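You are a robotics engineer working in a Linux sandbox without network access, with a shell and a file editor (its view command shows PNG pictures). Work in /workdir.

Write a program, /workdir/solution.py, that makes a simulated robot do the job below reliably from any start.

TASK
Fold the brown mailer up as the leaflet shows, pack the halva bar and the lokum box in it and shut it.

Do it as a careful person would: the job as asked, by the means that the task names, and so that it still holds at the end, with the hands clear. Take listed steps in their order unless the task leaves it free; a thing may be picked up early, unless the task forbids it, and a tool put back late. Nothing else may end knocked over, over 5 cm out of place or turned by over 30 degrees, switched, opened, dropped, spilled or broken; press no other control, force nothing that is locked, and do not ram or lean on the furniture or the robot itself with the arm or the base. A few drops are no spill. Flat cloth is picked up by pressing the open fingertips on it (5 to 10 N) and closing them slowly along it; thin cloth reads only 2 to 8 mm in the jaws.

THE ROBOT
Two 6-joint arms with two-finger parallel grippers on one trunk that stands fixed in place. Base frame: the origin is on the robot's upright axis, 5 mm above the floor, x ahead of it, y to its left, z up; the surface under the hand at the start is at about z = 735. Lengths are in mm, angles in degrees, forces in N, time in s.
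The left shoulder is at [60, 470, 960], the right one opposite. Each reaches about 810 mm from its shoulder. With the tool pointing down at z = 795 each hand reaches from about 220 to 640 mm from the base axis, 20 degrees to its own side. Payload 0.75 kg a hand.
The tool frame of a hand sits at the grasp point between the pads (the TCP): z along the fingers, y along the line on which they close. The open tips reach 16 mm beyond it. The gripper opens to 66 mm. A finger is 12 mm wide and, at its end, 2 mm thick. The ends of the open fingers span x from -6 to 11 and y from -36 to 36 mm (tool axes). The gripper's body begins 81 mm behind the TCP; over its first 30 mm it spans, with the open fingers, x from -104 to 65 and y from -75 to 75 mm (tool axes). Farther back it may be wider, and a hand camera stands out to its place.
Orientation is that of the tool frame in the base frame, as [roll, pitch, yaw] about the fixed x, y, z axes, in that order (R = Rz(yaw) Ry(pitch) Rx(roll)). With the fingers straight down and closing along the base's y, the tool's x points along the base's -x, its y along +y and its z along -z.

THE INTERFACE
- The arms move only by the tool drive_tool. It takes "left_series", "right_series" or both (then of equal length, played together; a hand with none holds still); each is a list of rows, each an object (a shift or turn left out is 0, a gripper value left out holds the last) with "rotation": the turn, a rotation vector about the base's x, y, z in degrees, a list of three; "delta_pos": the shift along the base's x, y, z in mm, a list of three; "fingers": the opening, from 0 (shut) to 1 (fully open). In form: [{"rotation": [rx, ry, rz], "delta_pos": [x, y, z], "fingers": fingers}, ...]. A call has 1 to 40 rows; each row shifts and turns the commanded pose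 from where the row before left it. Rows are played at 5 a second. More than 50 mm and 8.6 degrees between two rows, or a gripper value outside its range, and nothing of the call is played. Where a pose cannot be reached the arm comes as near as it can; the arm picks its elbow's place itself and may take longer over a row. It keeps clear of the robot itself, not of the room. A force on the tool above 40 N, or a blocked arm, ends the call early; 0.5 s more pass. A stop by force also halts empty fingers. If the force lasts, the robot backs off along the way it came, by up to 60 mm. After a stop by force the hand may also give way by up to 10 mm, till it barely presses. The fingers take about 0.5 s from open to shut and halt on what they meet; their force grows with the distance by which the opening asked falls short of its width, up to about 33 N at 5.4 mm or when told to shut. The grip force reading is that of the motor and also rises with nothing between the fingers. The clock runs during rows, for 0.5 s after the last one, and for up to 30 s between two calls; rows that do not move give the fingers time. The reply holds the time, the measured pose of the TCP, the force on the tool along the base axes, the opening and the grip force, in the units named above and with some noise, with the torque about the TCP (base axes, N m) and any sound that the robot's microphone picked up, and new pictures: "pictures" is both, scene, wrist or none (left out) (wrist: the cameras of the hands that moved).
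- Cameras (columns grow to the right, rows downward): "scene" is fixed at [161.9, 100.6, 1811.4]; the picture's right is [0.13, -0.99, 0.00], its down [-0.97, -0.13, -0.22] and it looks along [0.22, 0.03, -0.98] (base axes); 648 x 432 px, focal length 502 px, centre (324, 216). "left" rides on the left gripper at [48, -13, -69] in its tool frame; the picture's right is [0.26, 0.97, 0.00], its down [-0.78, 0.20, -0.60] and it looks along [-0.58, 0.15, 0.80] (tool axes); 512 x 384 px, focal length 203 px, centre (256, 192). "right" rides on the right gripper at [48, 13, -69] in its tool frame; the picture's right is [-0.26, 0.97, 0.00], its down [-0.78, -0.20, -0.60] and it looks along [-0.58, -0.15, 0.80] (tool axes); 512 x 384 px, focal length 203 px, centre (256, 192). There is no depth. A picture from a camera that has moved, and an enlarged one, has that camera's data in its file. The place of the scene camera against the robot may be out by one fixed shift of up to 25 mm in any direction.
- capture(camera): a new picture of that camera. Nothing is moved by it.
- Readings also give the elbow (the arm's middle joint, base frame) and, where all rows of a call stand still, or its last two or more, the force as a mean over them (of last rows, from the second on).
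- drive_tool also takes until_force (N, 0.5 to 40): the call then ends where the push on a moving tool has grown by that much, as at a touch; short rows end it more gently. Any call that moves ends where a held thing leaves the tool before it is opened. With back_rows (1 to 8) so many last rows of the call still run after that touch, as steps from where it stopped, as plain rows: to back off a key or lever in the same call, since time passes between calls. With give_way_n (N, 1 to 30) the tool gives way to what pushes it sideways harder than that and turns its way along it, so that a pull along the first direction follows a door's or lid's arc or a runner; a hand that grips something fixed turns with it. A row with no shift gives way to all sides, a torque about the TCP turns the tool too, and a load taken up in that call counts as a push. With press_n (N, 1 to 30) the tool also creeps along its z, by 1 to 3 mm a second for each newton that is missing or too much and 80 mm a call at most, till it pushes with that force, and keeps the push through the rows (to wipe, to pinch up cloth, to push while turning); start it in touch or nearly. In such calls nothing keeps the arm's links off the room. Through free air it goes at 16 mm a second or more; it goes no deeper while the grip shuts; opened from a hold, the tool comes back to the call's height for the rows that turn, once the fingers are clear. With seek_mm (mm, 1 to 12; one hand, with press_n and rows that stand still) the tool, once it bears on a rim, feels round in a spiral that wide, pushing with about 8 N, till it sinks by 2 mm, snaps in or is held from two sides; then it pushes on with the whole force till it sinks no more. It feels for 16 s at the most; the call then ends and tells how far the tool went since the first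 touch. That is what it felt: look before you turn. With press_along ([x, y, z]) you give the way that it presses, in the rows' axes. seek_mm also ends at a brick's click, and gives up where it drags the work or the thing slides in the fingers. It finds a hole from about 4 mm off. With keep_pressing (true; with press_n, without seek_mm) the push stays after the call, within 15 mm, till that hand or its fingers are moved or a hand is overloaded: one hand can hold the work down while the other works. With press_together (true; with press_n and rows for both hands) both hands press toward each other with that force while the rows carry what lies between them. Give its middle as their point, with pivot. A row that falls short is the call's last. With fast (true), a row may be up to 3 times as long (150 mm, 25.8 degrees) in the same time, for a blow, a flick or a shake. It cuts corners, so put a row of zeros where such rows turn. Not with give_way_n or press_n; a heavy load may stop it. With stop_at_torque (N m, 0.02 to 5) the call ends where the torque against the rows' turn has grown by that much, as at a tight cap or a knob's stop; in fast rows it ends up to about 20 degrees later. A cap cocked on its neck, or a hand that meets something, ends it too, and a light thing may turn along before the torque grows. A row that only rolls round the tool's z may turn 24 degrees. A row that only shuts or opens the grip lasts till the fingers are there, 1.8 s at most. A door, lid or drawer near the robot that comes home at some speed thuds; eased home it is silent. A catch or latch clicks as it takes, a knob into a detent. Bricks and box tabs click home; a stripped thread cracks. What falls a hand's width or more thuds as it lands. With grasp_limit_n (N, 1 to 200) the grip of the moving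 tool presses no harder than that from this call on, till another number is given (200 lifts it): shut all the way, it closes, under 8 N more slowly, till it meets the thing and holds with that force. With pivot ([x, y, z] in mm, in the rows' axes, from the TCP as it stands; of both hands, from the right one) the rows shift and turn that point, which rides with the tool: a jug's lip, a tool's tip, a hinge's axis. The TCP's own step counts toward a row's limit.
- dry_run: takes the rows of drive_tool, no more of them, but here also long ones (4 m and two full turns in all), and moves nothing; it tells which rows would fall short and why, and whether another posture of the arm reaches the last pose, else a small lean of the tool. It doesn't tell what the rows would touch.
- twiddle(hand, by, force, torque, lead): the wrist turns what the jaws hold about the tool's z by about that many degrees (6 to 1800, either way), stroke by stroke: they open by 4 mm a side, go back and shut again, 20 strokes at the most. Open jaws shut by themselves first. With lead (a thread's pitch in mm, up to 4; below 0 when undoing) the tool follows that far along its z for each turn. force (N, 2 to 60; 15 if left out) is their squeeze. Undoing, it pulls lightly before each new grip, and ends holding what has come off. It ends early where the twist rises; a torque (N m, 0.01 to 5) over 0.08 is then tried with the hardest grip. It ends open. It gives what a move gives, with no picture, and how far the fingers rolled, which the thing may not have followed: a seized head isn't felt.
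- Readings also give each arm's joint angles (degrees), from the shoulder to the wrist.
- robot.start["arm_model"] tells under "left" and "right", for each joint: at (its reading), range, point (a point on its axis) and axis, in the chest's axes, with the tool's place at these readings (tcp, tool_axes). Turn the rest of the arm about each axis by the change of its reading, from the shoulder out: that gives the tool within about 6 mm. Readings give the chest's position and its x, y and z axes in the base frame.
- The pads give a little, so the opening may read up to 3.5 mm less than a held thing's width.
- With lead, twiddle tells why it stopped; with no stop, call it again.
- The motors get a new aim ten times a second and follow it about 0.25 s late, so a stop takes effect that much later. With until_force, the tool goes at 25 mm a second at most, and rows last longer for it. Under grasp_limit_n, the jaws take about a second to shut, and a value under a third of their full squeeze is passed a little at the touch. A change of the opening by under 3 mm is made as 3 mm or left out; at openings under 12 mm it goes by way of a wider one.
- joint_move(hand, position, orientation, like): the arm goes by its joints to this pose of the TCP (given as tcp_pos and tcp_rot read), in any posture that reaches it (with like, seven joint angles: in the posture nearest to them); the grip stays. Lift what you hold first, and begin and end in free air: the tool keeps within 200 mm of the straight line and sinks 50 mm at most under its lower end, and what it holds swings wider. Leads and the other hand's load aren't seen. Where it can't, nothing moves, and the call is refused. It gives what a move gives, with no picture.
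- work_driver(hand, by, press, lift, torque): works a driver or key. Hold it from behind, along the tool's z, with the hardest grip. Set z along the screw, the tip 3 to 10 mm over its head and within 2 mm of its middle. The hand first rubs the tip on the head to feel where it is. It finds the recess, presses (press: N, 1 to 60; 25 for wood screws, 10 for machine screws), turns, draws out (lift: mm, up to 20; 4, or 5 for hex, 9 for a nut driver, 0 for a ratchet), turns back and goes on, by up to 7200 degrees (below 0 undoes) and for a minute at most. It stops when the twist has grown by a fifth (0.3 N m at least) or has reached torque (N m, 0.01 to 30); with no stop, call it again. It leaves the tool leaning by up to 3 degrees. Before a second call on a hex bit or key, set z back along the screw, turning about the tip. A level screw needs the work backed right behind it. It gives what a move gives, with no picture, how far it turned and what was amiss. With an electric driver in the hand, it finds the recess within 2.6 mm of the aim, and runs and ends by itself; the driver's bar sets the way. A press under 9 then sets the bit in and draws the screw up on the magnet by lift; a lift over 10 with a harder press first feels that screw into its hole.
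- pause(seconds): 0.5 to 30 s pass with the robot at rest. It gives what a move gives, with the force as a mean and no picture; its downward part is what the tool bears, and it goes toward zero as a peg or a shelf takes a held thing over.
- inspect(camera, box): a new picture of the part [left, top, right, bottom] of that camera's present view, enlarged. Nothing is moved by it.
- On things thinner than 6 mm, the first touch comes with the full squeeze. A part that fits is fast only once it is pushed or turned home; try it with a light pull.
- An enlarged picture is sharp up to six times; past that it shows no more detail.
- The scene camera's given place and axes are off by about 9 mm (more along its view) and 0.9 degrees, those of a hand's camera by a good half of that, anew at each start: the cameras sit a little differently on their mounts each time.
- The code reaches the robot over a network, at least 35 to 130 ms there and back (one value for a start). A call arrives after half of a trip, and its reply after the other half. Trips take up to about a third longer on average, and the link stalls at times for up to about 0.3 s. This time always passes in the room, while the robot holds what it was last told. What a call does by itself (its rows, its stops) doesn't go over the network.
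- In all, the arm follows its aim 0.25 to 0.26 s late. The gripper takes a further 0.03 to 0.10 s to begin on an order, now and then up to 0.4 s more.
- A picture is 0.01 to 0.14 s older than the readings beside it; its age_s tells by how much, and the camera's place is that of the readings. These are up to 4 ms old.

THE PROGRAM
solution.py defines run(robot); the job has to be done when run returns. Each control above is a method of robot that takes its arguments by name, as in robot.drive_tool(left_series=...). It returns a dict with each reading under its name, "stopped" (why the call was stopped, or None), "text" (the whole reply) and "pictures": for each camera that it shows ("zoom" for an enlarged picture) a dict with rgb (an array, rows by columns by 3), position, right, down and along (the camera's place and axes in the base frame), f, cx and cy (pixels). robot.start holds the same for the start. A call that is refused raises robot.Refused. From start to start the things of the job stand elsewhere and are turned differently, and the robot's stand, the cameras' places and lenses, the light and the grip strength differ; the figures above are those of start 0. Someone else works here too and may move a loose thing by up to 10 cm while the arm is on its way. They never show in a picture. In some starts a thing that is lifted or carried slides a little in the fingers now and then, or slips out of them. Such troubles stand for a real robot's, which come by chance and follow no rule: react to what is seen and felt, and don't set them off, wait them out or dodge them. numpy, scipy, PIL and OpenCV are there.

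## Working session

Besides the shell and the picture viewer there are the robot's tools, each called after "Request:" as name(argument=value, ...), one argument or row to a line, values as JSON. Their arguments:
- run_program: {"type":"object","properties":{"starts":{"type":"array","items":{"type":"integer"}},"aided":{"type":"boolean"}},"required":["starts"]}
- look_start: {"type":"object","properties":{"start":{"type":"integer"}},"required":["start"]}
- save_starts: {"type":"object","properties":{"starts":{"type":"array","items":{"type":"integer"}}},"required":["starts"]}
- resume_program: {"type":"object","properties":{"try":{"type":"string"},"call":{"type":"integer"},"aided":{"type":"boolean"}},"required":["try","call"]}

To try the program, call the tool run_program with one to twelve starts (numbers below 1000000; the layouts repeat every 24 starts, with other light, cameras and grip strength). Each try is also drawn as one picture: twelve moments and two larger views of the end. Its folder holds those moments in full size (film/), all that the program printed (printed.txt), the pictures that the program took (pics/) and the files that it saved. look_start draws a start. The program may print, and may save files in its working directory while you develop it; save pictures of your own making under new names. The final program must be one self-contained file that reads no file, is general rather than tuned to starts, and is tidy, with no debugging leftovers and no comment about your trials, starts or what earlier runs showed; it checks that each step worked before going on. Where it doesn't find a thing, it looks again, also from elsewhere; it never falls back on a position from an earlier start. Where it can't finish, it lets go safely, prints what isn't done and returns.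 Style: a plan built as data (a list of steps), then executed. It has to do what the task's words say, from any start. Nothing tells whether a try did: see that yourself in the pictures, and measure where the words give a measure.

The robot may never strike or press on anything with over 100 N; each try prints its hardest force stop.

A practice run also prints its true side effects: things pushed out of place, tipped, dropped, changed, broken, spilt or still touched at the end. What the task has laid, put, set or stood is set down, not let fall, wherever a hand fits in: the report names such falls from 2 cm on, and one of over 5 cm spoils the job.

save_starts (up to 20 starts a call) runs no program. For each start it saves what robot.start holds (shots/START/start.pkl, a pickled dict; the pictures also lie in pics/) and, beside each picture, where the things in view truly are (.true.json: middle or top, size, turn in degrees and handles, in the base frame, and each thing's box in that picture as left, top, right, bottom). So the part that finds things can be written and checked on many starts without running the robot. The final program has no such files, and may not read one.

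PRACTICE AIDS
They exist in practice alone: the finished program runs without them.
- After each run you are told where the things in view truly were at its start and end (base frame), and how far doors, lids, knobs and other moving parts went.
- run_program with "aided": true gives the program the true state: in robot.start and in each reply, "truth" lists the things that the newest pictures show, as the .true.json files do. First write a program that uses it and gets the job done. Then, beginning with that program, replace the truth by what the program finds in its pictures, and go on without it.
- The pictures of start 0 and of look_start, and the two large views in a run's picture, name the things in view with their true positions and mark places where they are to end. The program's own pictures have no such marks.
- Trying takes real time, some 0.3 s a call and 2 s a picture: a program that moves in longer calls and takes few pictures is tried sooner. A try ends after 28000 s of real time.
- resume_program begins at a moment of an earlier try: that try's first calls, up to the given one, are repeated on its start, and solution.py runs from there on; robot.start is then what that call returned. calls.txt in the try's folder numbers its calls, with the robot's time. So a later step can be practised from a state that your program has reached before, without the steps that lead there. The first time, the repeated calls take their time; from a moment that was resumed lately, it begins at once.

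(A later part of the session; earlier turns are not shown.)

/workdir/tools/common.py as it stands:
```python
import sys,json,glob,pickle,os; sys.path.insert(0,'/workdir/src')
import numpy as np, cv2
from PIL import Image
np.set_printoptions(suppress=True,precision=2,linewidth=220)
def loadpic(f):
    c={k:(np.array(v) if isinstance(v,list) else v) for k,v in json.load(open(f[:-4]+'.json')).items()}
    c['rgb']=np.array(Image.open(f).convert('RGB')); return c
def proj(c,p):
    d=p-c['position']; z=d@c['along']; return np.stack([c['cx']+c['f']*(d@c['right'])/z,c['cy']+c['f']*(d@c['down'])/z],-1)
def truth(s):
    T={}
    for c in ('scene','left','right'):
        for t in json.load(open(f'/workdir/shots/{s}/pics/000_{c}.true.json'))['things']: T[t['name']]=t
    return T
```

```bash
cd /workdir; cat src/kin.py src/model.py src/arms.py
```

```text
"""Fold the brown mailer as the leaflet shows, pack the halva bar and the lokum box in it and shut it."""

import re

import cv2
import numpy as np
from scipy.ndimage import map_coordinates
from scipy.optimize import least_squares
from scipy.spatial.transform import Rotation

# ---------------------------------------------------------------- geometry and kinematics

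SIDE = {'left': -1.0, 'right': 1.0}
OTHER = {'left': 'right', 'right': 'left'}
UP = np.array([0.0, 0.0, 1.0])
UPPER_ARM, FOREARM, HAND = np.array([60.0, 0.0, 300.0]), 300.0, 200.0
TIP = np.array([3.0, 0.0, 16.0])
OPEN = 66.0
STIFFNESS = 1000 * np.array([82.0, 250.0, 240.0, 45.0, 80.0, 20.0])  # N mm per radian


def ry(a):
    c, s = np.cos(a), np.sin(a)
    return np.array([[c, 0, s], [0, 1, 0], [-s, 0, c]])


def rz(a):
    c, s = np.cos(a), np.sin(a)
    return np.array([[c, -s, 0], [s, c, 0], [0, 0, 1]])


def turn(vector):
    return cv2.Rodrigues(np.asarray(vector, float))[0]


def heading(degrees):
    return np.array([np.cos(np.radians(degrees)), np.sin(np.radians(degrees)), 0.0])


def azimuth(vector):
    return np.degrees(np.arctan2(vector[1], vector[0]))


def wrap(degrees, about=0.0, period=360.0):
    return (degrees - about + period / 2) % period - period / 2 + about


def shoulder(side):
    return np.array([60.0, -470.0 * SIDE[side], 960.0])


def forward(side, q):
    """TCP and tool axes at the six joint angles q (radians)."""
    s = SIDE[side]
    upper = rz(s * q[0]) @ ry(q[1])
    fore = upper @ ry(q[2])
    R = fore @ rz(s * q[3]) @ ry(q[4]) @ rz(s * q[5])
    return shoulder(side) + upper @ UPPER_ARM + fore[:, 2] * FOREARM + R[:, 2] * HAND, R


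def inverse(side, tcp, R, like):
    """Joint angles for a tool pose, in the wrist posture nearest to `like`."""
    s, upper, crook = SIDE[side], np.linalg.norm(UPPER_ARM), np.arctan2(UPPER_ARM[0], UPPER_ARM[2])
    w = tcp - R[:, 2] * HAND - shoulder(side)
    swing = np.arctan2(w[1], w[0])
    bend = np.arccos(np.clip((w @ w - upper ** 2 - FOREARM ** 2) / (2 * upper * FOREARM), -1, 1))
    lean = (np.arctan2(np.hypot(w[0], w[1]), w[2])
            - np.arctan2(FOREARM * np.sin(bend), upper + FOREARM * np.cos(bend)))
    M = (rz(swing) @ ry(lean + bend)).T @ R
    a, b, c = np.arctan2(M[1, 2], M[0, 2]), np.arccos(np.clip(M[2, 2], -1, 1)), np.arctan2(M[2, 1], -M[2, 0])
    q = np.array([s * swing, lean - crook, bend + crook, s * a, b, s * c])
    flipped = np.r_[q[:3], q[3] - np.copysign(np.pi, q[3]), -b, q[5] - np.copysign(np.pi, q[5])]
    return min(q, flipped, key=lambda angles: np.abs(angles - like).sum())


def joint_loads(side, q, point, force):
    """The joint torques (N mm) with which the hand exerts this force at this point."""
    s = SIDE[side]
    upper = rz(s * q[0]) @ ry(q[1])
    fore = upper @ ry(q[2])
    hand = fore @ rz(s * q[3]) @ ry(q[4])
    elbow = shoulder(side) + upper @ UPPER_ARM
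    axes = np.array([s * UP, upper[:, 1], upper[:, 1], s * fore[:, 2], hand[:, 1], s * hand[:, 2]])
    pivots = np.array([shoulder(side)] * 2 + [elbow] + [elbow + fore[:, 2] * FOREARM] * 3)
    return (axes * np.cross(point - pivots, force)).sum(1)


def sag(q):
    """How far the arm's own weight takes the joints past their commands."""
    return np.radians([0.0, 0.6 + 0.9 * np.sin(q[1]), 0.45, 0.0, 0.0, 0.0])


def stretch(side, pose):
    """How far the wrist is from the shoulder; the arm is straight at 606."""
    tcp, R = tool_frame(pose)
    return np.linalg.norm(tcp - R[:, 2] * HAND - shoulder(side))

# ---------------------------------------------------------------- the mailer
# Mailer frame: origin in the middle of the floor panel, x to the right, y toward the lid, z up.

CARD = 3.0


def mailer_panels():
    """Name -> (parent, point on the hinge, direction away from the parent, outline), all lying flat."""
    def both(half):
        return half + [(-x, y) for x, y in reversed(half)]

    corner = [(60 + 22 * np.cos(a), 267.5 + 22 * np.sin(a)) for a in np.radians([0, 22.5, 45, 67.5, 90])]
    panels = {
        'floor': (None, (0, 0), (0, 1), both([(98.2, -59), (98.2, 59)])),
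        'front': ('floor', (0, -59), (0, -1), both([(11, -120), (95, -120), (95, -59)])
                  + [(-8, -112), (0, -109), (8, -112)]),
        'back': ('floor', (0, 59), (0, 1), both([(95, 59), (95, 120)])),
        'lid': ('back', (0, 120), (0, 1), both([(87, 120), (87, 234.5)])),
        'flap': ('lid', (0, 234.5), (0, 1), both([(82, 234.5)] + corner)),
    }
    ear = [(95, 62.3), (146, 62.3), (149.5, 66), (149.5, 102), (126, 116.3), (95, 118.3)]
    wing = [(87, 122.5), (95, 124), (107, 129.5), (119, 141), (130, 155), (139, 171), (139, 209.5), (87, 228)]
    for side, s in SIDE.items():
        for name, parent, hinge, outline in (
                ('front ear', 'front', 95, [(x, -y) for x, y in reversed(ear)]),
                ('back ear', 'back', 95, ear),
                ('wing', 'lid', 87, wing),
                ('outer', 'floor', 98.2, [(98.2, -60.4), (159.2, -60.4), (159.2, 60.4), (98.2, 60.4)]),
                ('top', side + ' outer', 159.2, [(159.2, -60.4), (166.2, -56), (166.2, 56), (159.2, 60.4)]),
                ('inner', side + ' top', 166.2, [(166.2, -56), (224, -53), (224, 53), (166.2, 56)])):
            panels[f'{side} {name}'] = (parent, (s * hinge, 0), (s, 0), [(s * x, y) for x, y in outline][::int(s)])
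    return panels


PANELS = mailer_panels()


def panel_frames(angles):
    """Name -> (R, t), which take a panel's flat points to where they are at these fold angles."""
    frames = {}
    for name, (parent, point, away, _) in PANELS.items():
        R, t = frames.get(parent, (np.eye(3), np.zeros(3)))
        point = np.array([*point, 0.0])
        fold = turn(np.radians(angles.get(name, 0.0)) * np.array([away[1], -away[0], 0.0]))
        frames[name] = R @ fold, t + R @ (point - fold @ point)
    return frames


class Mailer:
    """Where the mailer lies (x, y, z of its floor's middle, azimuth of its x axis) and how far it is folded."""

    def __init__(self, place, angles=None):
        self.place = np.array(place, float)
        self.angles = dict(angles or {})

    def __getitem__(self, name):
        return self.angles.get(name, 0.0)

    def to_base(self, points):
        return np.asarray(points, float) @ rz(np.radians(self.place[3])).T + self.place[:3]

    def from_base(self, points):
        return (np.asarray(points, float) - self.place[:3]) @ rz(np.radians(self.place[3]))

    def frames(self):
        """Rotations and shifts of all panels, from lying flat to the base frame."""
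        R, t = map(np.array, zip(*panel_frames(self.angles).values()))
        return rz(np.radians(self.place[3])) @ R, self.to_base(t)

    def pose(self, point, lean=0.0, toward=0.0, camera=-90.0, gap=0.0, finger=0.0, force=(0, 0, 0)):
        """A hand pose that is given in the mailer's frame."""
        yaw = self.place[3]
        return hand_pose(self.to_base(point), lean, toward + yaw, camera + yaw, gap, finger,
                         rz(np.radians(yaw)) @ force)


class Section:
    """The upright plane across a level hinge, with coordinates (outward from the hinge, up).

    `camera` (+1 or -1) puts the hand's camera to the left or right of the outward direction. The plane lies
    `along` the hinge from its middle, and the hand leans that way by `tilt`.
    """

    def __init__(self, mailer, name, camera, along=0.0, tilt=0.0):
        _, point, away, _ = PANELS[name]
        self.mailer, self.camera = mailer, camera
        self.axes = np.array([[*away, 0.0], UP])
        hinge = np.abs(np.cross(*self.axes))
        self.origin, self.tilt = np.array([*point, 0.0]) + along * hinge, tilt * hinge

    def pose(self, point, lean=0.0, gap=0.0, finger=0.0, force=(0, 0)):
        """The hand leans outward by `lean`; finger +1 is the outer one."""
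        lean = lean * self.axes[0] + self.tilt
        return self.mailer.pose(self.origin + point @ self.axes, np.linalg.norm(lean), azimuth(lean),
                                azimuth(self.axes[0]) + 90 * self.camera, gap, finger * self.camera, force @ self.axes)

    def of(self, point):
        return (self.mailer.from_base(point) - self.origin) @ self.axes.T


def polar(radius, degrees):
    return radius * heading(degrees)[:2]


def crease(length, degrees):
    """The moment (N mm) that it takes to fold a fresh crease of this length that far."""
    return 0.036 * length * (0.35 * degrees + 0.65 * np.clip(degrees, -18, 18))


# ---------------------------------------------------------------- the arms

class Trouble(Exception):
    """A step did not go as planned."""


def hand_pose(point, lean=0.0, toward=0.0, camera=180.0, gap=0.0, finger=0.0, force=(0, 0, 0)):
    """A fingertip at `point`, the hand leaning from upright toward an azimuth, its camera on another.

    `finger` picks the tip that is meant: +1 or -1 along the tool's y, 0 for the middle between the two.
    `force` is what that tip is to exert; the soft joints are commanded that much farther.
    """
    return np.r_[point, lean * heading(toward)[:2], camera, gap, finger, force]


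def shifted(pose, by=(0, 0, 0), gap=None, force=(0, 0, 0)):
    return np.r_[pose[:3] + by, pose[3:6], pose[6] if gap is None else gap, pose[7], force]


def leaning(lean):
    return turn(np.radians([-lean[1], lean[0], 0.0]))


def tool_frame(pose):
    R = leaning(pose[3:5]) @ rz(np.radians(pose[5])) @ np.diag([1.0, -1.0, -1.0])
    return pose[:3] - R @ (TIP + [0, pose[7] * pose[6] / 2, 0]), R


def shift_and_turn(before, after):
    return after[0] - before[0], np.degrees(Rotation.from_matrix(after[1] @ before[1].T).as_rotvec())


def within_roll(side, pose):
    """The same pose with its camera azimuth counted inside the wrist's range."""
    pose = pose.copy()
    pose[5] = wrap(pose[5], azimuth(pose[:3] - shoulder(side)) + 180)
    return pose


def between(starts, paths, step):
    """Evenly spaced poses along the hands' paths, which pass their corners together."""
    poses = {side: [within_roll(side, starts[side])] for side in paths}
    for k in range(max(map(len, paths.values()))):
        goals = {side: within_roll(side, path[min(k, len(path) - 1)]) for side, path in paths.items()}
        legs = [goals[side] - poses[side][-1] for side in paths]
        count = 1 + int(max(max(np.linalg.norm(leg[:3]) / step, np.linalg.norm(leg[3:6]) / 6.5,
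                                abs(leg[6]) / 23, np.linalg.norm(leg[8:]) / 4) for leg in legs))
        for side in paths:
            poses[side] += list(np.linspace(poses[side][-1], goals[side], count + 1)[1:])
    for row in poses.values():
        if step > 12:
            row[-1:-1] = [row[-2] + k * (row[-1] - row[-2]) for k in (0.5, 0.78, 0.93)]
    return poses


class Arms:
    """Moves the hands to true poses; the joints' zero errors are allowed for once they are known."""

    def __init__(self, robot):
        self.robot = robot
        self.reading = robot.start
        self.zero = {side: np.zeros(6) for side in SIDE}
        self.aim = {side: self.where(side) for side in SIDE}
        self.command = {side: self.joints(side) for side in SIDE}
        self.lag = {side: np.zeros(6) for side in SIDE}
        self.sense = {side: np.zeros(6) for side in SIDE}
        self.clamped = {}

    def joints(self, side, reading=None):
        return np.radians(np.delete((reading or self.reading)[side + '_joint angles'], 2))

    def read(self, side, reading=None):
        reading = reading or self.reading
        return (np.array(reading[side + '_tcp_pos']),
                Rotation.from_euler('xyz', reading[side + '_tcp_rot'], degrees=True).as_matrix())

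    def tool(self, side, reading=None):
        """The true TCP and tool axes."""
        q, (tcp, R) = self.joints(side, reading), self.read(side, reading)
        (p0, R0), (p1, R1) = forward(side, q), forward(side, q + self.zero[side])
        return tcp + p1 - p0, R1 @ R0.T @ R

    def where(self, side, finger=0.0):
        tcp, R = self.tool(side)
        gap = self.reading[side + '_width']
        lean = np.degrees(np.arccos(np.clip(-R[2, 2], -1, 1))) * heading(azimuth(-R[:, 2]))[:2]
        tip = tcp + R @ (TIP + [0, finger * gap / 2, 0])
        return within_roll(side, np.r_[tip, lean, azimuth(leaning(lean).T @ R[:, 0]), gap, finger, 0, 0, 0])

    def tip(self, side):
        return self.where(side, self.aim[side][7])[:3]

    def force(self, side):
        return np.array(self.reading[side + '_ft_force'])

    def commands(self, side, poses):
        """The joint commands that bring the hand to these poses, against their forces and the joints' friction."""
        q, found = inverse(side, *tool_frame(poses[0]), like=self.joints(side)), []
        for pose in poses:
            before, q = q, inverse(side, *tool_frame(pose), like=q)
            self.sense[side] = np.clip(self.sense[side] + np.degrees(q - before) / 0.25, -1, 1)
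            found.append(q - self.zero[side] - sag(q) + self.lag[side] * self.sense[side]
                         + joint_loads(side, q, pose[:3], pose[8:]) / STIFFNESS)
        return np.array(found)

    def measure_lag(self):
        """Rock all joints to and fro to learn how far friction keeps each behind its command."""
        swing, reached = np.radians(2.5), {side: [] for side in SIDE}
        for way in (-1, 1, -1, 1):
            self.play({side: [np.r_[self.command[side] + way * swing * k / 5, OPEN] for k in range(1, 6)]
                       for side in SIDE})
            for side in SIDE:
                self.sense[side] = np.full(6, way)
                reached[side].append(self.joints(side))
        for side in SIDE:
            self.lag[side] = np.clip(0.48 * (swing - np.abs(np.diff(reached[side], axis=0)).mean(0)), 0, 0.02)

    def move(self, paths, step=35.0, start='free', **options):
        """Lead the hands through their poses.

        'free' starts from where an unloaded hand is. 'onward' goes on from the last command, whatever the hand bears.
        """
        paths = {side: np.atleast_2d(path) for side, path in paths.items()}
        starts = {side: self.aim[side] if start == 'onward'
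                  else shifted(self.where(side, path[0][7]), gap=self.aim[side][6]) for side, path in paths.items()}
        rows = {}
        for side, poses in between(starts, paths, step).items():
            commands = self.commands(side, poses)
            if start == 'free':
                self.command[side] = commands[0]
            rows[side] = [np.r_[q, self.clamped.get(side, pose[6])] for q, pose in zip(commands[1:], poses[1:])]
            self.aim[side] = poses[-1]
        self.play(rows, **options)

    def play(self, rows, **options):
        """Play rows of six joint commands and a jaw opening."""
        done, count = 0, max(map(len, rows.values()))
        while done < count:
            series, owners = {side: [] for side in rows}, []
            while done < count and len(owners) < 36:
                steps = {side: shift_and_turn(forward(side, self.command[side]), forward(side, rows[side][done]))
                         for side in rows}
                parts = 1 + int(max(max(np.linalg.norm(shift) / 49, np.linalg.norm(rotation) / 8.5)
                                    for shift, rotation in steps.values()))
                for side, (shift, rotation) in steps.items():
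                    series[side] += parts * [{'delta_pos': (shift / parts).tolist(),
                                              'rotation': (rotation / parts).tolist(),
                                              'fingers': float(np.clip(rows[side][done][6] / OPEN, 0, 1))}]
                    self.command[side] = rows[side][done][:6]
                done += 1
                owners += parts * [done]
            self.reading = self.robot.drive_tool(**{side + '_series': series[side] for side in rows}, **options)
            stop = self.reading['stopped'] or ''
            if stop or 'out of reach' in self.reading['text']:
                for side in rows:
                    self.command[side] = self.joints(side)
                brushed = re.search(r'row (\d+) \((\w+) hand\): the held thing left', stop)
                if brushed and brushed[2] not in self.clamped:
                    done = owners[min(int(brushed[1]), len(owners)) - 1]
                    continue
                for side in rows:
                    self.aim[side] = self.where(side, self.aim[side][7])
                raise Trouble(stop or 'an arm could not reach its pose')

    def settle(self, paths, within=2.5, **options):
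        """Move through free air, stopping just short of the end to take out what the joints have left over."""
        ends, early = {}, {}
        for side, (*path, end) in paths.items():
            back = within_roll(side, path[-1]) - within_roll(side, end)
            ends[side], early[side] = end, [*path, end + back * min(1, 14 / np.linalg.norm(back[:3]))]
        self.move(early, **options)
        for _ in range(3):
            self.move(ends, step=6)
            ends = {side: end for side, end in ends.items() if np.linalg.norm(self.tip(side) - end[:3]) > within}
            if not ends:
                break

    def clamp(self, side, force, opening=0.0):
        """Close the jaws toward an opening with this force and keep them so; tells the gap that is left."""
        self.clamped[side] = opening
        self.play({side: [np.r_[self.command[side], opening]] * 3}, grasp_limit_n=force)
        return self.reading[side + '_width']

    def release(self, side, gap):
        self.clamped.pop(side, None)
        self.play({side: [np.r_[self.command[side], gap]] * 2})
        tcp, R = tool_frame(self.aim[side])
        self.aim[side] = np.r_[tcp + R @ (TIP + [0, self.aim[side][7] * gap / 2, 0]), self.aim[side][3:6], gap,
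                               self.aim[side][7:]]
```

```bash
cd /workdir; cat src/see.py src/job.py src/plan.py
```

```text
# ---------------------------------------------------------------- pictures
# Colours are (log red/green, log green/blue), counted from the colour of the table.

CARD_COLOUR = np.array([0.16, 0.24])
SWEETS = {'halva bar': ((110, 45, 18), (-0.31, 0.49)), 'lokum box': ((100, 48, 19), (0.45, -0.16))}


class View:
    """A picture with its camera: `axes` holds the picture's right, down and along as columns."""

    def __init__(self, name, picture, reading):
        self.name, self.reading = name, reading
        self.rgb = np.asarray(picture['rgb'])
        self.focal, self.centre = picture['f'], np.array([picture['cx'], picture['cy']]) - 0.5
        self.position = np.array(picture['position'], float)
        self.axes = np.column_stack([picture['right'], picture['down'], picture['along']])
        self.size = np.array(self.rgb.shape[1::-1])
        log = np.log(cv2.GaussianBlur(self.rgb.astype(np.float32), (0, 0), 0.7) + 2)
        self.colour, self.light = log[..., :2] - log[..., 1:], np.exp(log[..., 1])

    def balance(self, white):
        self.colour = self.colour - white[:2].astype(np.float32)
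        self.light = self.light / np.float32(white[2])

    def project(self, points):
        d = (points - self.position) @ self.axes
        return self.focal * d[..., :2] / np.maximum(d[..., 2:], 1.0) + self.centre

    def onto(self, pixels, height):
        """The points at this height that lie behind these pixels."""
        rays = np.c_[(pixels - self.centre) / self.focal, np.ones(len(pixels))] @ self.axes.T
        return self.position + rays * (height - self.position[2]) / rays[:, 2:]

    def shows(self, pixels, margin=2):
        return ((pixels >= margin) & (pixels < self.size - 1 - margin)).all(-1)

    def brown(self):
        """About 1 on card and 0 on the table."""
        return np.clip((self.colour / CARD_COLOUR).min(-1), -0.2, 1.1).astype(np.float32)


def sample(image, pixels):
    return map_coordinates(image, [pixels[..., 1], pixels[..., 0]], order=1)


def table_white(views, height):
    """Colour and brightness of the table, which is the brightest large thing in front of the robot."""
    grid = np.stack(np.meshgrid(np.arange(240, 570, 5), np.arange(-480, 480, 5), [height]), -1).reshape(-1, 3)
    seen = []
    for view in views:
        pixels = view.project(grid)
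        columns, rows = pixels[view.shows(pixels)].astype(int).T
        seen.append(np.c_[view.colour[rows, columns], view.light[rows, columns]])
    seen = np.concatenate(seen)
    seen = seen[seen[:, 2] < 245]
    return np.median(seen[seen[:, 2] >= np.percentile(seen[:, 2], 75)], axis=0)


def find_steps(image, pixels, normals, reach, usable=None):
    """Along each normal, the place where the image falls most within `reach` pixels, and that fall."""
    along = np.arange(-reach - 4, reach + 4.1, 0.5)
    line = pixels[:, None] + along[None, :, None] * normals[:, None]
    kernel = np.linspace(4, -4, 17) * np.exp(-np.linspace(4, -4, 17) ** 2 / 6)
    fall = np.lib.stride_tricks.sliding_window_view(sample(image, line), 17, 1) @ kernel / kernel[:8].sum()
    if usable is not None:
        fine = sample(usable, line) > 0.9
        fall *= fine[:, :-16] & fine[:, 14:-2] & fine[:, 16:]
    k, best = np.arange(len(pixels)), fall[:, 1:-1].argmax(1) + 1
    before, top, after = fall[k, best - 1], fall[k, best], fall[k, best + 1]
    shift = along[best + 8] + 0.25 * np.clip((after - before) / np.maximum(2 * top - before - after, 1e-6), -1, 1)
    return pixels + shift[:, None] * normals, top * (top >= np.maximum(before, after))


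def picture_normals(view, points, tangents, outward):
    """Pixels of edge points, and the edges' unit normals in the picture on the side of `outward`."""
    pixels = view.project(points)
    normals = (view.project(points + 0.1 * tangents) - pixels)[:, ::-1] * [1, -1]
    normals /= np.linalg.norm(normals, axis=1, keepdims=True) + 1e-9
    return pixels, normals * np.sign(((view.project(points + 0.1 * outward) - pixels) * normals).sum(1))[:, None]


def blank_outline():
    """Points on the outline of the flat blank, with their outward normals."""
    outlines = [np.array(panel[3], np.float32) for panel in PANELS.values()]
    found = []
    for outline in outlines:
        for a, b in zip(outline, np.roll(outline, -1, 0)):
            length = np.linalg.norm(b - a)
            normal, count = np.array([b[1] - a[1], a[0] - b[0]]) / length, max(1, int(length / 4))
            for point in a + (b - a) * (np.arange(count)[:, None] + 0.5) / count:
                if all(cv2.pointPolygonTest(other, (point + d * normal).tolist(), False) < 0
                       for other in outlines for d in (1, 6)):
                    found.append([*point, 0, *normal, 0])
    found = np.array(found)
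    tabs = (np.abs(found[:, 0]) > 223) & (np.abs(np.abs(found[:, 1]) - 31) < 13)
    return found[~tabs, :3], found[~tabs, 3:]


def finger_outline():
    """Points, tangents and outward directions on the outline that the open fingers show to their camera."""
    found = []
    for s in (-1, 1):
        for corner, tangent, outward, lengths in (
                ((8.48, s * 34.52, 15.64), (0.21, s * 0.42, -1), (1, 0, 0), np.arange(3, 36, 3)),
                ((-1.46, s * 33, 15.64), (-0.33, s * 0.09, -1), (-1, 0, 0), np.arange(3, 36, 3)),
                ((3.5, s * 33, 15.64), (1, 0, 0), (0, 0, 1), (-2.5, -1, 0, 1, 2.5))):
            found += [np.r_[np.add(corner, np.multiply(tangent, d)), tangent, outward] for d in lengths]
    return np.hsplit(np.array(found), 3)


BLANK, FINGERS = blank_outline(), finger_outline()


def find_blank(view, height):
    """The flat blank's rough place in a picture from above, and the share of its shape that matches."""
    cell, low = 4.0, np.array([-160.0, -660.0])
    grid = np.stack(np.meshgrid(low[0] + cell * np.arange(270), low[1] + cell * np.arange(330), [height],
                                indexing='ij'), -1)[:, :, 0]
    evidence = sample(np.clip(2 * view.brown() - 1, -1, 1) * (view.light > 0.33), view.project(grid))
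    best = (-np.inf, None)
    for yaw in range(-180, 180, 3):
        shape = np.zeros((161, 161), np.uint8)
        for *_, outline in PANELS.values():
            corners = np.array(outline) @ rz(np.radians(yaw))[:2, :2].T / cell + 80
            cv2.fillPoly(shape, [np.round(corners[:, ::-1] * 16).astype(np.int32)], 1, shift=4)
        shape = 2 * shape.astype(np.float32) - cv2.dilate(shape, np.ones((11, 11), np.uint8))
        _, score, _, at = cv2.minMaxLoc(cv2.matchTemplate(evidence, shape / np.abs(shape).sum(), cv2.TM_CCORR))
        if score > best[0]:
            best = score, Mailer([*(low + cell * (np.array(at[::-1]) + 80)), height, yaw])
    return best[::-1]


def blank_edges(view, mailer, reach):
    """Points of the flat blank's outline, where the picture shows them, and the outline's normals there."""
    points, outward = BLANK
    R = rz(np.radians(mailer.place[3]))
    facing = ((mailer.from_base(view.position) - points) * outward).sum(1) > 0
    points = points + np.where(facing, -CARD / 2, CARD / 2)[:, None] * UP
    pixels, normals = picture_normals(view, mailer.to_base(points), np.cross(UP, outward) @ R.T, outward @ R.T)
    found, fall = find_steps(view.brown(), pixels, normals, reach, (view.light > 0.28).astype(np.float32))
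    return points[fall > 0.45], found[fall > 0.45], normals[fall > 0.45]


def find_sweet(view, name, table):
    """(x, y, azimuth of the long side) of a sweet that lies at this height, or None if it isn't seen whole."""
    size, colour = map(np.array, SWEETS[name])
    share = view.colour @ colour / (colour @ colour)
    stray = np.abs(view.colour @ [colour[1], -colour[0]]) / (colour @ colour)
    mask = ((share > 0.45) & (stray < 0.55 * share) & (view.light > 0.13)).astype(np.uint8)
    mask = cv2.morphologyEx(mask, cv2.MORPH_CLOSE, np.ones((5, 5), np.uint8))
    corners = np.array([(x, y, z) for x in (-0.5, 0.5) for y in (-0.5, 0.5) for z in (0, 1)]) * size
    for contour in sorted(cv2.findContours(mask, cv2.RETR_EXTERNAL, cv2.CHAIN_APPROX_NONE)[0],
                          key=cv2.contourArea, reverse=True)[:6]:
        if cv2.contourArea(contour) < 60:
            break
        hull = cv2.convexHull(contour)[:, 0].astype(float)
        (x, y), (a, b), yaw = cv2.minAreaRect(view.onto(hull, table + size[2])[:, :2].astype(np.float32))
        if not (150 < x < 750 and abs(y) < 750 and 0.5 < a * b / size[0] / size[1] < 2.5):
            continue
        ways = np.array([heading(angle)[:2] for angle in range(0, 360, 10)]).T
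        scale = (np.array([x, y, table]) - view.position) @ view.axes[:, 2] / view.focal

        def misfit(place):
            drawn = view.project(corners @ rz(np.radians(place[2])).T + [place[0], place[1], table])
            return ((drawn @ ways).max(0) - (hull @ ways).max(0) - 0.5) * scale

        fit = least_squares(misfit, [x, y, yaw + (90 if b > a else 0)], loss='soft_l1')
        if np.sqrt(np.mean(fit.fun ** 2)) < 2.5 + scale:
            return fit.x
    return None


class Eyes:
    """Takes pictures and knows, once calibrated, where the cameras truly are."""

    def __init__(self, robot, arms):
        self.robot, self.arms = robot, arms
        scene = View('scene', robot.capture(camera='scene')['pictures']['scene'], None)
        self.scene, self.given = scene, (scene.position, scene.axes)
        self.error = {name: np.zeros(6) for name in ('scene', *SIDE)}
        self.white = {}

    def mount(self, side):
        """A hand camera's place and axes in the tool frame."""
        s, error = SIDE[side], self.error[side]
        axes = Rotation.from_euler('xyz', [-36.7, 0, 90 + 14.8 * s], degrees=True).as_matrix()
        return np.array([48, 12.6 * s, -68.5]) + error[:3], turn(np.radians(error[3:])) @ axes

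    def locate(self, view):
        if view.name == 'scene':
            error = self.error['scene']
            view.position, view.axes = self.given[0] + error[:3], turn(np.radians(error[3:])) @ self.given[1]
        else:
            (tcp, R), (position, axes) = self.arms.tool(view.name, view.reading), self.mount(view.name)
            view.position, view.axes = tcp + R @ position, R @ axes
        return view

    def take(self, name, about=None, radius=300.0):
        """A new picture; for the scene camera, `about` a point enlarges the part around it."""
        if about is None:
            picture = self.robot.capture(camera=name)['pictures'][name]
        else:
            whole = self.locate(self.scene)
            half = min(whole.focal * radius / np.linalg.norm(about - whole.position) / whole.size[1], 0.5) * whole.size
            middle = np.clip(whole.project(about), half, whole.size - half)
            box = np.r_[middle - half, middle + half].astype(int).tolist()
            picture = self.robot.inspect(camera=name, box=box)['pictures']['zoom']
        view = self.locate(View(name, picture, self.arms.reading))
        if name in self.white:
            view.balance(self.white[name])
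        return view

    def find_fingers(self, side, views):
        """Place a hand camera against its own open fingers, which stay dark in all its pictures."""
        dark = -np.log(np.percentile([view.light for view in views], 75, axis=0))
        view = views[0]

        def drawn(error):
            self.error[side] = error
            view.position, view.axes = self.mount(side)
            return picture_normals(view, *FINGERS)

        def contrast(error):
            pixels, normals = drawn(error)
            return np.sum((sample(dark, pixels - 6 * normals) - sample(dark, pixels + 6 * normals))
                          * view.shows(pixels, 7))

        span = np.arange(-15, 16, 3.0)
        error = max((np.array([x, y, z, 0, 0, 0]) for x in span for y in span for z in span), key=contrast)
        for reach in (8, 4, 3):
            pixels, normals = drawn(error)
            found, fall = find_steps(-np.exp(-dark), pixels, normals, reach)
            use = (fall > 0.15) & view.shows(pixels, reach + 4)
            error = least_squares(lambda e: np.r_[((drawn(e)[0] - found) * normals).sum(1)[use], e[3:] / 0.5],
                                  error, loss='soft_l1').x
        drawn(error)
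        return FINGERS[0][use], found[use], normals[use]

    def calibrate(self, views, mailer):
        """Fit the joints' zeros, the cameras' places and the flat blank's place to pictures of the blank."""
        fingers = {side: self.find_fingers(side, [view for view in views if view.name == side]) for side in SIDE}
        lens = next(view for view in views if view.name != 'scene')
        edges = [self.match_blank(self.locate(view), mailer) for view in views]
        spread = np.r_[[2, 0.6, 0.6, 4, 2, 3] * 2, [8, 8, 8, 0.4, 0.4, 0.4] * 2, [15, 15, 15, 0.8, 0.8, 0.8]]

        def misfit(x):
            self.arms.zero = dict(zip(SIDE, np.radians(x[:12]).reshape(2, 6)))
            self.error = dict(zip((*SIDE, 'scene'), x[12:30].reshape(3, 6)))
            mailer.place = x[30:]
            parts = [x[:30] / spread]
            for side, (points, found, normals) in fingers.items():
                lens.position, lens.axes = self.mount(side)
                parts.append(((lens.project(points) - found) * normals).sum(1) * 2)
            for view, (points, found, normals) in zip(views, edges):
                parts.append(((self.locate(view).project(mailer.to_base(points)) - found) * normals).sum(1) / 3)
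            return parts

        x = np.r_[np.degrees(np.r_[self.arms.zero['left'], self.arms.zero['right']]),
                  self.error['left'], self.error['right'], self.error['scene'], mailer.place]
        for reach, softness in ((10, 3.0), (5, 1.0), (4, 1.0)):
            x = least_squares(lambda x: np.concatenate(misfit(x)), x, loss='cauchy', f_scale=softness,
                              x_scale=np.r_[spread, 10, 10, 10, 1], max_nfev=25).x
            left = [3 * np.median(np.abs(part)) if len(part) > 30 else np.inf for part in misfit(x)[3:]]
            edges = [blank_edges(self.locate(view), mailer, reach) for view in views]
        return np.array(left)

    @staticmethod
    def match_blank(view, mailer):
        """The blank's edges in a picture whose camera is only roughly known."""
        position, axes, x = view.position, view.axes, np.zeros(6)
        for reach in (40, 30, 20, 12, 6):
            points, found, normals = blank_edges(view, mailer, reach)

            def misfit(x):
                view.position, view.axes = position + 30 * x[:3], turn(0.1 * x[3:]) @ axes
                return np.r_[((view.project(mailer.to_base(points)) - found) * normals).sum(1), x * reach / 2]

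            x = least_squares(misfit, x, loss='cauchy', f_scale=reach / 5, max_nfev=15).x
            misfit(x)
        return blank_edges(view, mailer, 4)


# ---------------------------------------------------------------- the job

ROUGH_TABLE = 737.0
TABLE, TOP = -CARD / 2, CARD / 2


def own(side, point, lean=0.0, toward=0.0, camera=180.0, gap=0.0):
    """A pose written for the right hand, mirrored for the left one."""
    s = SIDE[side]
    return hand_pose(np.multiply(point, [1, s, 1]), lean, s * toward, s * camera, gap)


def sliding_paths(stages):
    """Fingertip paths on two small panels that take the blank through as many of these stages as can be."""
    spots = [(s * x, y, TOP) for s in (-1, 1) for x, y in ((120, -88), (135, 0), (195, 0), (120, 88), (112, 190))]
    tracks = [np.array([stage.to_base(spot) for stage in stages]) for spot in spots]

    def poses(side, track):
        ways = np.gradient(track, axis=0)
        ways /= np.linalg.norm(ways, axis=1, keepdims=True) + 0.2
        return [hand_pose(point, 15, -100 * SIDE[side], force=3.6 * way - 8 * UP) for point, way in zip(track, ways)]

    room = {side: [np.minimum([570 - stretch(side, pose) for pose in poses(side, track)], track[:, 0] - 255)
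                   for track in tracks] for side in SIDE}
    choices = []
    for i, left in enumerate(tracks):
        for j, right in enumerate(tracks):
            margin = np.minimum.accumulate(np.min([room['left'][i], room['right'][j], (left - right)[:, 1] - 170], 0))
            count = int((margin > 0).sum())
            choices.append((count, margin[count - 1], i, j))
    count, _, i, j = max(choices)
    if count < 2:
        raise Trouble('the blank is out of reach')
    return {'left': poses('left', tracks[i][:count]), 'right': poses('right', tracks[j][:count])}


class Job:
    def __init__(self, robot):
        self.robot = robot
        self.arms = Arms(robot)
        self.eyes = Eyes(robot, self.arms)
        self.mailer = None

    def rest(self, *sides):
        self.arms.move({side: own(side, (330, -300, 900), 10, -90, 240, OPEN) for side in sides or SIDE}, step=45)

    def calibrate(self):
        """Look at the flat blank from several sides to learn where the hands and the cameras truly are."""
        arms, eyes = self.arms, self.eyes
        self.rest()
        arms.measure_lag()
        views = [eyes.take('scene', np.array([360, 0, ROUGH_TABLE]), 300)]
        for side in SIDE:
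            for post in (((330, -150, 880), 0, 0, 250), ((290, -60, 840), 40, -80, 180),
                         ((300, -20, 860), 0, 0, 160), ((360, -60, 860), 25, 170, 215),
                         ((420, -120, 870), 0, 0, 330), ((380, -130, 840), 25, -45, 290)):
                arms.move({side: [own(side, *post, OPEN)] * 3}, step=45)
                views.append(eyes.take(side))
            self.rest(side)
        for name in ('scene', *SIDE):
            same = [view for view in views if view.name == name]
            eyes.white[name] = table_white(same, ROUGH_TABLE)
            for view in same:
                view.balance(eyes.white[name])
        self.mailer, match = find_blank(views[0], ROUGH_TABLE)
        misfit = eyes.calibrate(views, self.mailer)
        print(round(match, 2), misfit.max() * 10)

    def look(self):
        view = self.eyes.take('scene', np.array([350, 0, self.mailer.place[2]]), 290)
        self.mailer, match = find_blank(view, self.mailer.place[2])
        for reach in (8, 4):
            points, found, normals = blank_edges(view, self.mailer, reach)

            def misfit(x):
                self.mailer.place[[0, 1, 3]] = x
                return ((view.project(self.mailer.to_base(points)) - found) * normals).sum(1)
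            misfit(least_squares(misfit, self.mailer.place[[0, 1, 3]], loss='cauchy').x)

    def slide_blank(self, x, y, yaw):
        """Slide and turn the flat blank under one fingertip of each hand."""
        for _ in range(7):
            self.look()
            print(self.mailer.place)
            place = self.mailer.place
            way = np.array([x - place[0], y - place[1], 0, wrap(yaw - place[3])])
            if abs(way[3]) < 5 and np.linalg.norm(way[:2]) < 12:
                return
            paths = sliding_paths([Mailer(place + k * way) for k in np.linspace(0, 1, 11)])
            self.arms.settle({side: [shifted(path[0], 50 * UP), shifted(path[0], 5 * UP)]
                              for side, path in paths.items()}, within=4)
            self.arms.move({side: [shifted(path[0]), shifted(path[0], force=-8 * UP), *path,
                                   shifted(path[-1], force=-8 * UP), shifted(path[-1]), shifted(path[-1], 40 * UP)]
                            for side, path in paths.items()}, step=12, start='onward')
            self.rest()
        raise Trouble('the blank does not slide into place')


PLAN = [
    ('find the mailer', Job.calibrate),
    ('turn the blank', Job.slide_blank, 320, -45, -155),
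]


def run(robot):
    job = Job(robot)
    for name, step, *arguments in PLAN:
        step(job, *arguments)
```

```bash
cd /workdir; cat exp/hooks.py tools/build.py tools/last.sh tools/geo.py tools/g3.py; ls runs | tail -12; ls runs/070*; cat runs/070*/out.txt | tail -40
```

```text
import pickle,builtins,traceback,time,base64,zlib
_LOG=open('out.txt','w'); _MV=open('moves.txt','w')
def print(*a):
    builtins.print(*a,file=_LOG,flush=True); builtins.print(*a,file=_MV,flush=True)
np.set_printoptions(suppress=True,precision=1,linewidth=200)
A=lambda *v: np.array(v,float)
def short(n): return ''.join(w[0].upper() if w in SIDE else w[0] if (w in('front','back') and 'ear' in n) else w[:2].capitalize() if ' ' in n else w for w in n.split())
def true_name(n):
    n=n.replace('brown mailer ','')
    for a,b in ((' wall top',' top'),(' wall',''),('lid wing','wing'),('tuck flap','flap')): n=n.replace(a,b)
    return n
class Proxy:
    def __init__(s,robot,n=0):
        s._r=robot; s.n=n; s.start=robot.start; s.Refused=robot.Refused; s.angles={}; s.place=None; s.tilt=0; s.things={}; s.fresh=set(); s.told={}; s.pics=[]; s.log=[]; s.note(robot.start)
    def note(s,r):
        if r.get('pictures'): s.fresh={true_name(t['name']) for t in r.get('truth',[])}
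        for t in r.get('truth',[]) if r.get('pictures') else []:
            s.things[t['name']]=t
            if 'now' in t: s.angles[true_name(t['name'])]=t['now']
            if t['name']=='brown mailer': s.place=np.r_[t['centre'],t['yaw']]; s.tilt=t['tilt']
    def __getattr__(s,name):
        f=getattr(s._r,name)
        def call(**kw):
            s.n+=1; r=f(**kw); s.note(r)
            if name=='drive_tool':
                s.log.append((s.n,kw,{k:v for k,v in r.items() if k not in('pictures','truth')}))
                ex=[l[:230] for l in r['text'].split('\n') if not l.startswith(('time_s','left_','right_','chest','stops so far','left joints','right joints'))]
                if ex: builtins.print('   !',s.n,ex,file=_MV,flush=True)
                ex=[l for l in ex if not any(k in l for k in('pressed','keeps pressing','pushes with'))]
                if ex: builtins.print('   !',s.n,ex,file=_LOG,flush=True)
            return r
        return call
    def tell(s,tag=''):
        if s.place is None: return
        new={k:f'{s.angles[k]:.0f}'+'?'*(k not in s.fresh) for k in PANELS if k in s.angles}
        print(s.n,'  TRUE',tag,s.place,f'tilt{s.tilt}' if s.tilt else '',' '.join(f'{short(k)}={v}' for k,v in new.items() if k in('front','back') or abs(s.angles[k]-s.told.get(k,0))>1.6 or (tag=='' and abs(s.angles[k])>3)))
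        s.told.update({k:v for k,v in s.angles.items() if abs(v-s.told.get(k,0))>1.6})
_move=Arms.move
def move(s,paths,*a,**kw):
    try: _move(s,paths,*a,**kw)
    finally: builtins.print(s.robot.n,'P' if 'press_n' in kw else ' ',*[f"{h[0]} {JOB.mailer.from_base(s.tip(h)) if JOB.mailer else s.tip(h)} e{(s.tip(h)-s.aim[h][:3])@_R()} F{s.force(h)@_R()} w{s.reading[h+'_width']}" for h in paths],file=_MV,flush=True)
def _R(): return rz(np.radians(JOB.mailer.place[3])) if JOB.mailer else np.eye(3)
Arms.move=move
def snap(tag='',cam='scene',at=(0,0,30),radius=200):
    v=JOB.eyes.take(cam,JOB.mailer.to_base(at),radius) if cam=='scene' else JOB.eyes.take(cam)
    JOB.robot.tell(tag)
def here(h,tag=''):
    a=JOB.arms; w=a.where(h,a.aim[h][7]); print('    ',tag,h[0],JOB.mailer.from_base(w[:3]),'e',(w-a.aim[h])[:3]@_R(),(w-a.aim[h])[3:5]@_R()[:2,:2],'F',a.force(h)@_R(),'w',w[6])
def use_truth():
    JOB.mailer.place[[0,1,3]]=JOB.robot.place[[0,1,3]]+JOB.off[[0,1,3]]; JOB.mailer.angles=dict(JOB.robot.angles)
def state(job):
    return dict(arms={k:v for k,v in vars(job.arms).items() if k not in('robot','reading')},error=job.eyes.error,white=job.eyes.white,mailer=job.mailer and (job.mailer.place,job.mailer.angles),
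        extra={k:v for k,v in vars(job).items() if k not in('robot','arms','eyes','mailer')},n=job.robot.n,angles=job.robot.angles)
def run(robot):
    global JOB
    st=pickle.loads(zlib.decompress(base64.b64decode(STATE))) if STATE else None
    robot=Proxy(robot,st['n'] if st else 0); JOB=job=Job(robot); states={}
    if st:
        vars(job.arms).update(st['arms']); job.eyes.error=st['error']; job.eyes.white=st['white']; job.mailer=Mailer(*st['mailer']); vars(job).update(st['extra'])
        robot.angles={**st['angles'],**robot.angles}
    for k,(name,step,*args) in list(enumerate(PLAN))[FIRST:LAST]:
        print(f'== {k} {name} (call {robot.n}, {job.arms.reading.get("time_s")} s)')
        try: step(job,*args)
        except Exception as e:
            print('FAILED',repr(e) if isinstance(e,Trouble) else traceback.format_exc()[-900:])
            if job.mailer: snap('fail')
            break
        states[k+1]=pickle.dumps(state(job)); pickle.dump(states,open('states.pkl','wb'))
    pickle.dump(robot.log,open('log.pkl','wb'))
    print('end',robot.n,job.arms.reading.get('time_s'))
"""build.py [first[:last]] [run folder to resume from] [extra file] ; 'final' builds the plain program"""
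import sys,pickle,base64,zlib,glob,os
a=sys.argv[1:]
src=''.join(open(f'/workdir/src/{m}.py').read() for m in('kin','model','arms','see','track','job','plan') if os.path.exists(f'/workdir/src/{m}.py'))
if a[:1]!=['final']:
    rng=(a[0] if a else '0').split(':'); first=int(rng[0]); last=int(rng[1]) if len(rng)>1 else None
    st=''
    src+=open('/workdir/exp/hooks.py').read()
    for x in a[1:]:
        if x.endswith('.py'): src+=open(x).read()
        else:
            d=glob.glob(f'/workdir/runs/{x}*')[0]; S=pickle.load(open(d+'/states.pkl','rb')); b=S[max(k for k in S if k<=first)]; st=base64.b64encode(zlib.compress(b)).decode(); print('resume',os.path.basename(d),'call',pickle.loads(b)['n'])
    src+=f'\nFIRST,LAST,STATE={first},{last},{st!r}\n'
compile(src,'solution.py','exec'); open('/workdir/solution.py','w').write(src)
#!/bin/bash
# last.sh [cols] [scale] [n] : print + montage of the last run's pictures
N=$(ls /workdir/runs | tail -1 | cut -d_ -f1)
for R in /workdir/runs/${N}_*; do echo $R; cat $R/out.txt; done
python3 /workdir/tools/mont.py /workdir/view/a.png ${1:-4} ${2:-0.6} $(for R in /workdir/runs/${N}_*; do ls $R/pics/*.png | grep -v /000_ | sort -V | tail -${3:-12}; done)
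from common import *
for m in('kin','model','arms','see'): exec(open(f'/workdir/src/{m}.py').read())
from scipy.spatial import ConvexHull
A=lambda *v: np.array(v,float)
def box(x,y,z): return [(a,b,c) for a in x for b in y for c in z]
def parts(side,gap):
    P={}
    for s,n in((1,'f+'),(-1,'f-')):
        g=gap/2; P[n]=box((-2,8.5),(s*g,s*(g+3)),(16,))+box((-24,22),(s*g,s*(g+28)),(-50,))+box((-20,20),(s*g,s*(g+28)),(-81,))
    P['rail']=box((-20,20),(-75,75),(-81,-108)); P['body']=box((-32,32),(-38,38),(-100,-225))
    P['cam']=box((20,65),(13*SIDE[side]-16,13*SIDE[side]+16),(-68,-100)); P['cube']=box((-128,-78),(-23,23),(-98,-145)); P['arm']=box((-90,-30),(-12,12),(-125,-150))
    return {k:np.array(v,float) for k,v in P.items()}
def hulls(side,pose):
    t,R=tool_frame(pose); return {k:v@R.T+t for k,v in parts(side,pose[6]).items()}
GRID={}
for n,(_,_,_,o) in PANELS.items():
    o=np.array(o,np.float32); g=[(x,y,0) for x in np.arange(o[:,0].min(),o[:,0].max(),4) for y in np.arange(o[:,1].min(),o[:,1].max(),4) if cv2.pointPolygonTest(o,(float(x),float(y)),False)>=0]
    for a,b in zip(o,np.roll(o,-1,0)): g+=[(*p,0) for p in np.linspace(a,b,2+int(np.linalg.norm(b-a)/2))]
    GRID[n]=np.array(g)
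LIM=np.array([[-175,175],[-104,70],[2,178],[-175,175],[-105,126],[-175,175]])
LIKE={h:np.radians([40,20,100,0,50,30]) for h in SIDE}
def check(side,pose,m,other=None,near=5,tag=''):
    q=inverse(side,*tool_frame(pose),LIKE[side]); q=q if q[4]>0 else np.r_[q[:3],q[3]-np.copysign(np.pi,q[3]),-q[4],q[5]-np.copysign(np.pi,q[5])]; out=[]; H=hulls(side,pose); Rs,ts=m.frames()
    for k,v in H.items():
        eq=ConvexHull(v).equations
        if v[:,2].min()-m.place[2]<near+2 and k[0]!='f': out.append(f'{k}/table {v[:,2].min()-m.place[2]-1.5:.0f}')
        for n,R,t in zip(PANELS,Rs,ts):
            d=((GRID[n]@R.T+t)@eq[:,:3].T+eq[:,3]).max(1).min()-1.5
            if d<near: out.append(f'{k}/{n} {d:.0f}')
        if other is not None:
            for k2,v2 in hulls(OTHER[side],other).items():
                e2=ConvexHull(v2).equations; d=max((v2@eq[:,:3].T+eq[:,3]).min(0).max(),(v@e2[:,:3].T+e2[:,3]).min(0).max())
                if d<25: out.append(f'{k}/OTHER {k2} {d:.0f}')
    d=np.degrees(q); t,R=tool_frame(pose); bad=(d<LIM[:,0]+6)|(d>LIM[:,1]-6); bad[4]|=abs(d[4])<12
    print(tag,side[0],'q',d.round().astype(int).tolist(),'LIMIT' if bad.any() else '',f'str{stretch(side,pose):.0f} minX{min(v[:,0].min() for v in H.values()):.0f}','; '.join(out))
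def run_state(run):
    d=glob.glob(f'/workdir/runs/{run}*')[0]; S=pickle.load(open(d+'/states.pkl','rb')); return d,pickle.loads(S[max(S)])
if __name__=='__main__':
    d,st=run_state('025'); r=pickle.load(open(d+'/log.pkl','rb'))[-1][2]
    class Rb: start=r
    arms=Arms(Rb); arms.zero=st['arms']['zero']; E=Eyes.__new__(Eyes); E.arms=arms; E.error=st['error']
    v=View('scene',loadpic(d+'/pics/134_zoom.png'),r); E.given=(v.position,v.axes); E.locate(v)
    img=cv2.resize((255*(v.rgb/255.)**.6).astype(np.uint8),None,fx=3,fy=3,interpolation=cv2.INTER_CUBIC)
    for k,p in hulls('left',arms.where('left')).items(): cv2.polylines(img,[cv2.convexHull((v.project(p)*3+1).astype(np.int32))],True,(255,0,0),1)
    Image.fromarray(img[150:850,400:1300]).save('view/a.png')
from geo import *
def sided(m,h,point,lean=(0,0),camera=90,gap=0,finger=0):
    s=SIDE[h]; k=A(s,1,1); l=A(s*lean[0],lean[1])
    return m.pose(k*point,np.linalg.norm(l),azimuth(l),90+s*(camera-90),gap,finger*s)
E={f'{h} {w} ear':90 for h in SIDE for w in('front','back')}
for place in ((355,0,743,-90),):
  m=Mailer(place,{'front':87,'back':75,**E})
  check('left',sided(m,'left',(96,32,30),(0,-10),90,30),m,tag='H0',near=12)
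  m.angles['back']=92; H=sided(m,'left',(95,24,21),(0,-27),90,3); check('left',H,m,tag='H1',near=12)
  for name,path in (('lid',[((114,6),(48,0),75,0,(10,5,5)),((85,60),(45,0),70,0,(35,12,8)),((50,89),(40,-3),70,10,(52,17,8)),((4,100),(35,-5),75,35,(80,17,8)),((-35,91),(30,-8),80,55,(90,38,14)),((-46,69),(20,-12),85,52,(90,64,21)),((-42,49),(8,-15),90,46,(90,80,35)),((-34,35),(3,-15),90,37,(90,90,50)),((-9,22),(0,-15),90,11,(90,90,90))]),
      ('front',[((-35,91),(35,-8),-90,55,(90,38,14)),((-46,69),(22,-22),-90,52,(90,64,21)),((-42,49),(8,-33),-90,46,(90,80,35)),((-9,22),(0,-35),-90,11,(90,90,90))])):
    for p,l,c,g,a in path:
        m.angles.update(zip(('right outer','right top','right inner'),a))
        check('right',sided(m,'right',(98.2+p[0],-3,p[1]),l,c,g,-np.sign(c)),m,H,tag=f'{name} {p}',near=10)
061_start11
061_start23
061_start46
062_start22
063_start22
064_start22
065_start22
066_start22
067_start22
068_start22
069_start22
070_start22
calls.txt
film
film.png
log.pkl
moves.txt
out.txt
pics
printed.txt
solution.py
states.pkl
== 16 free (call 298, 608.2 s)
    [89.9, 69.5, 109.0]
302   TRUE peek [361. -42. 743. -87.]  front=91 back=85 flap=-3? LfEa=90? LbEa=90? LOu=90 LTo=68 LIn=112 RfEa=90 RbEa=90 ROu=90 RTo=70 RIn=108
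    [89.8, 69.6, 108.5]
      r [93.7 -1.3 65.2] e [ 1.7 -1.3  1.2] [-0.1  0. ] F [ 2.7 -2.4 14.2] w 0.0
311   TRUE 6 [361. -42. 743. -87.]  front=91 back=85?
    [89.8, 70.2, 107.1]
      r [93.8 -1.3 65.1] e [ 1.8 -1.3  1.1] [-0.1  0.1] F [ 0.9 -0.2 17.3] w 0.0
313   TRUE 12 [361. -42. 743. -87.]  front=91 back=85?
    [89.7, 70.3, 107.0]
      r [93.7 -1.3 64.9] e [ 1.7 -1.3  0.9] [-0.2  0.1] F [-0.1 -0.9 25.1] w 0.0
315   TRUE 20 [361. -42. 743. -87.]  front=91 back=85? RIn=107
    [89.8, 70.5, 106.8]
317   TRUE . [361. -42. 743. -87.]  front=91 back=85
    [89.8, 69.8, 107.3]
321   TRUE peek [361. -42. 743. -87.]  front=91 back=84
    [89.7, 69.8, 106.8]
end 323 656.4
```

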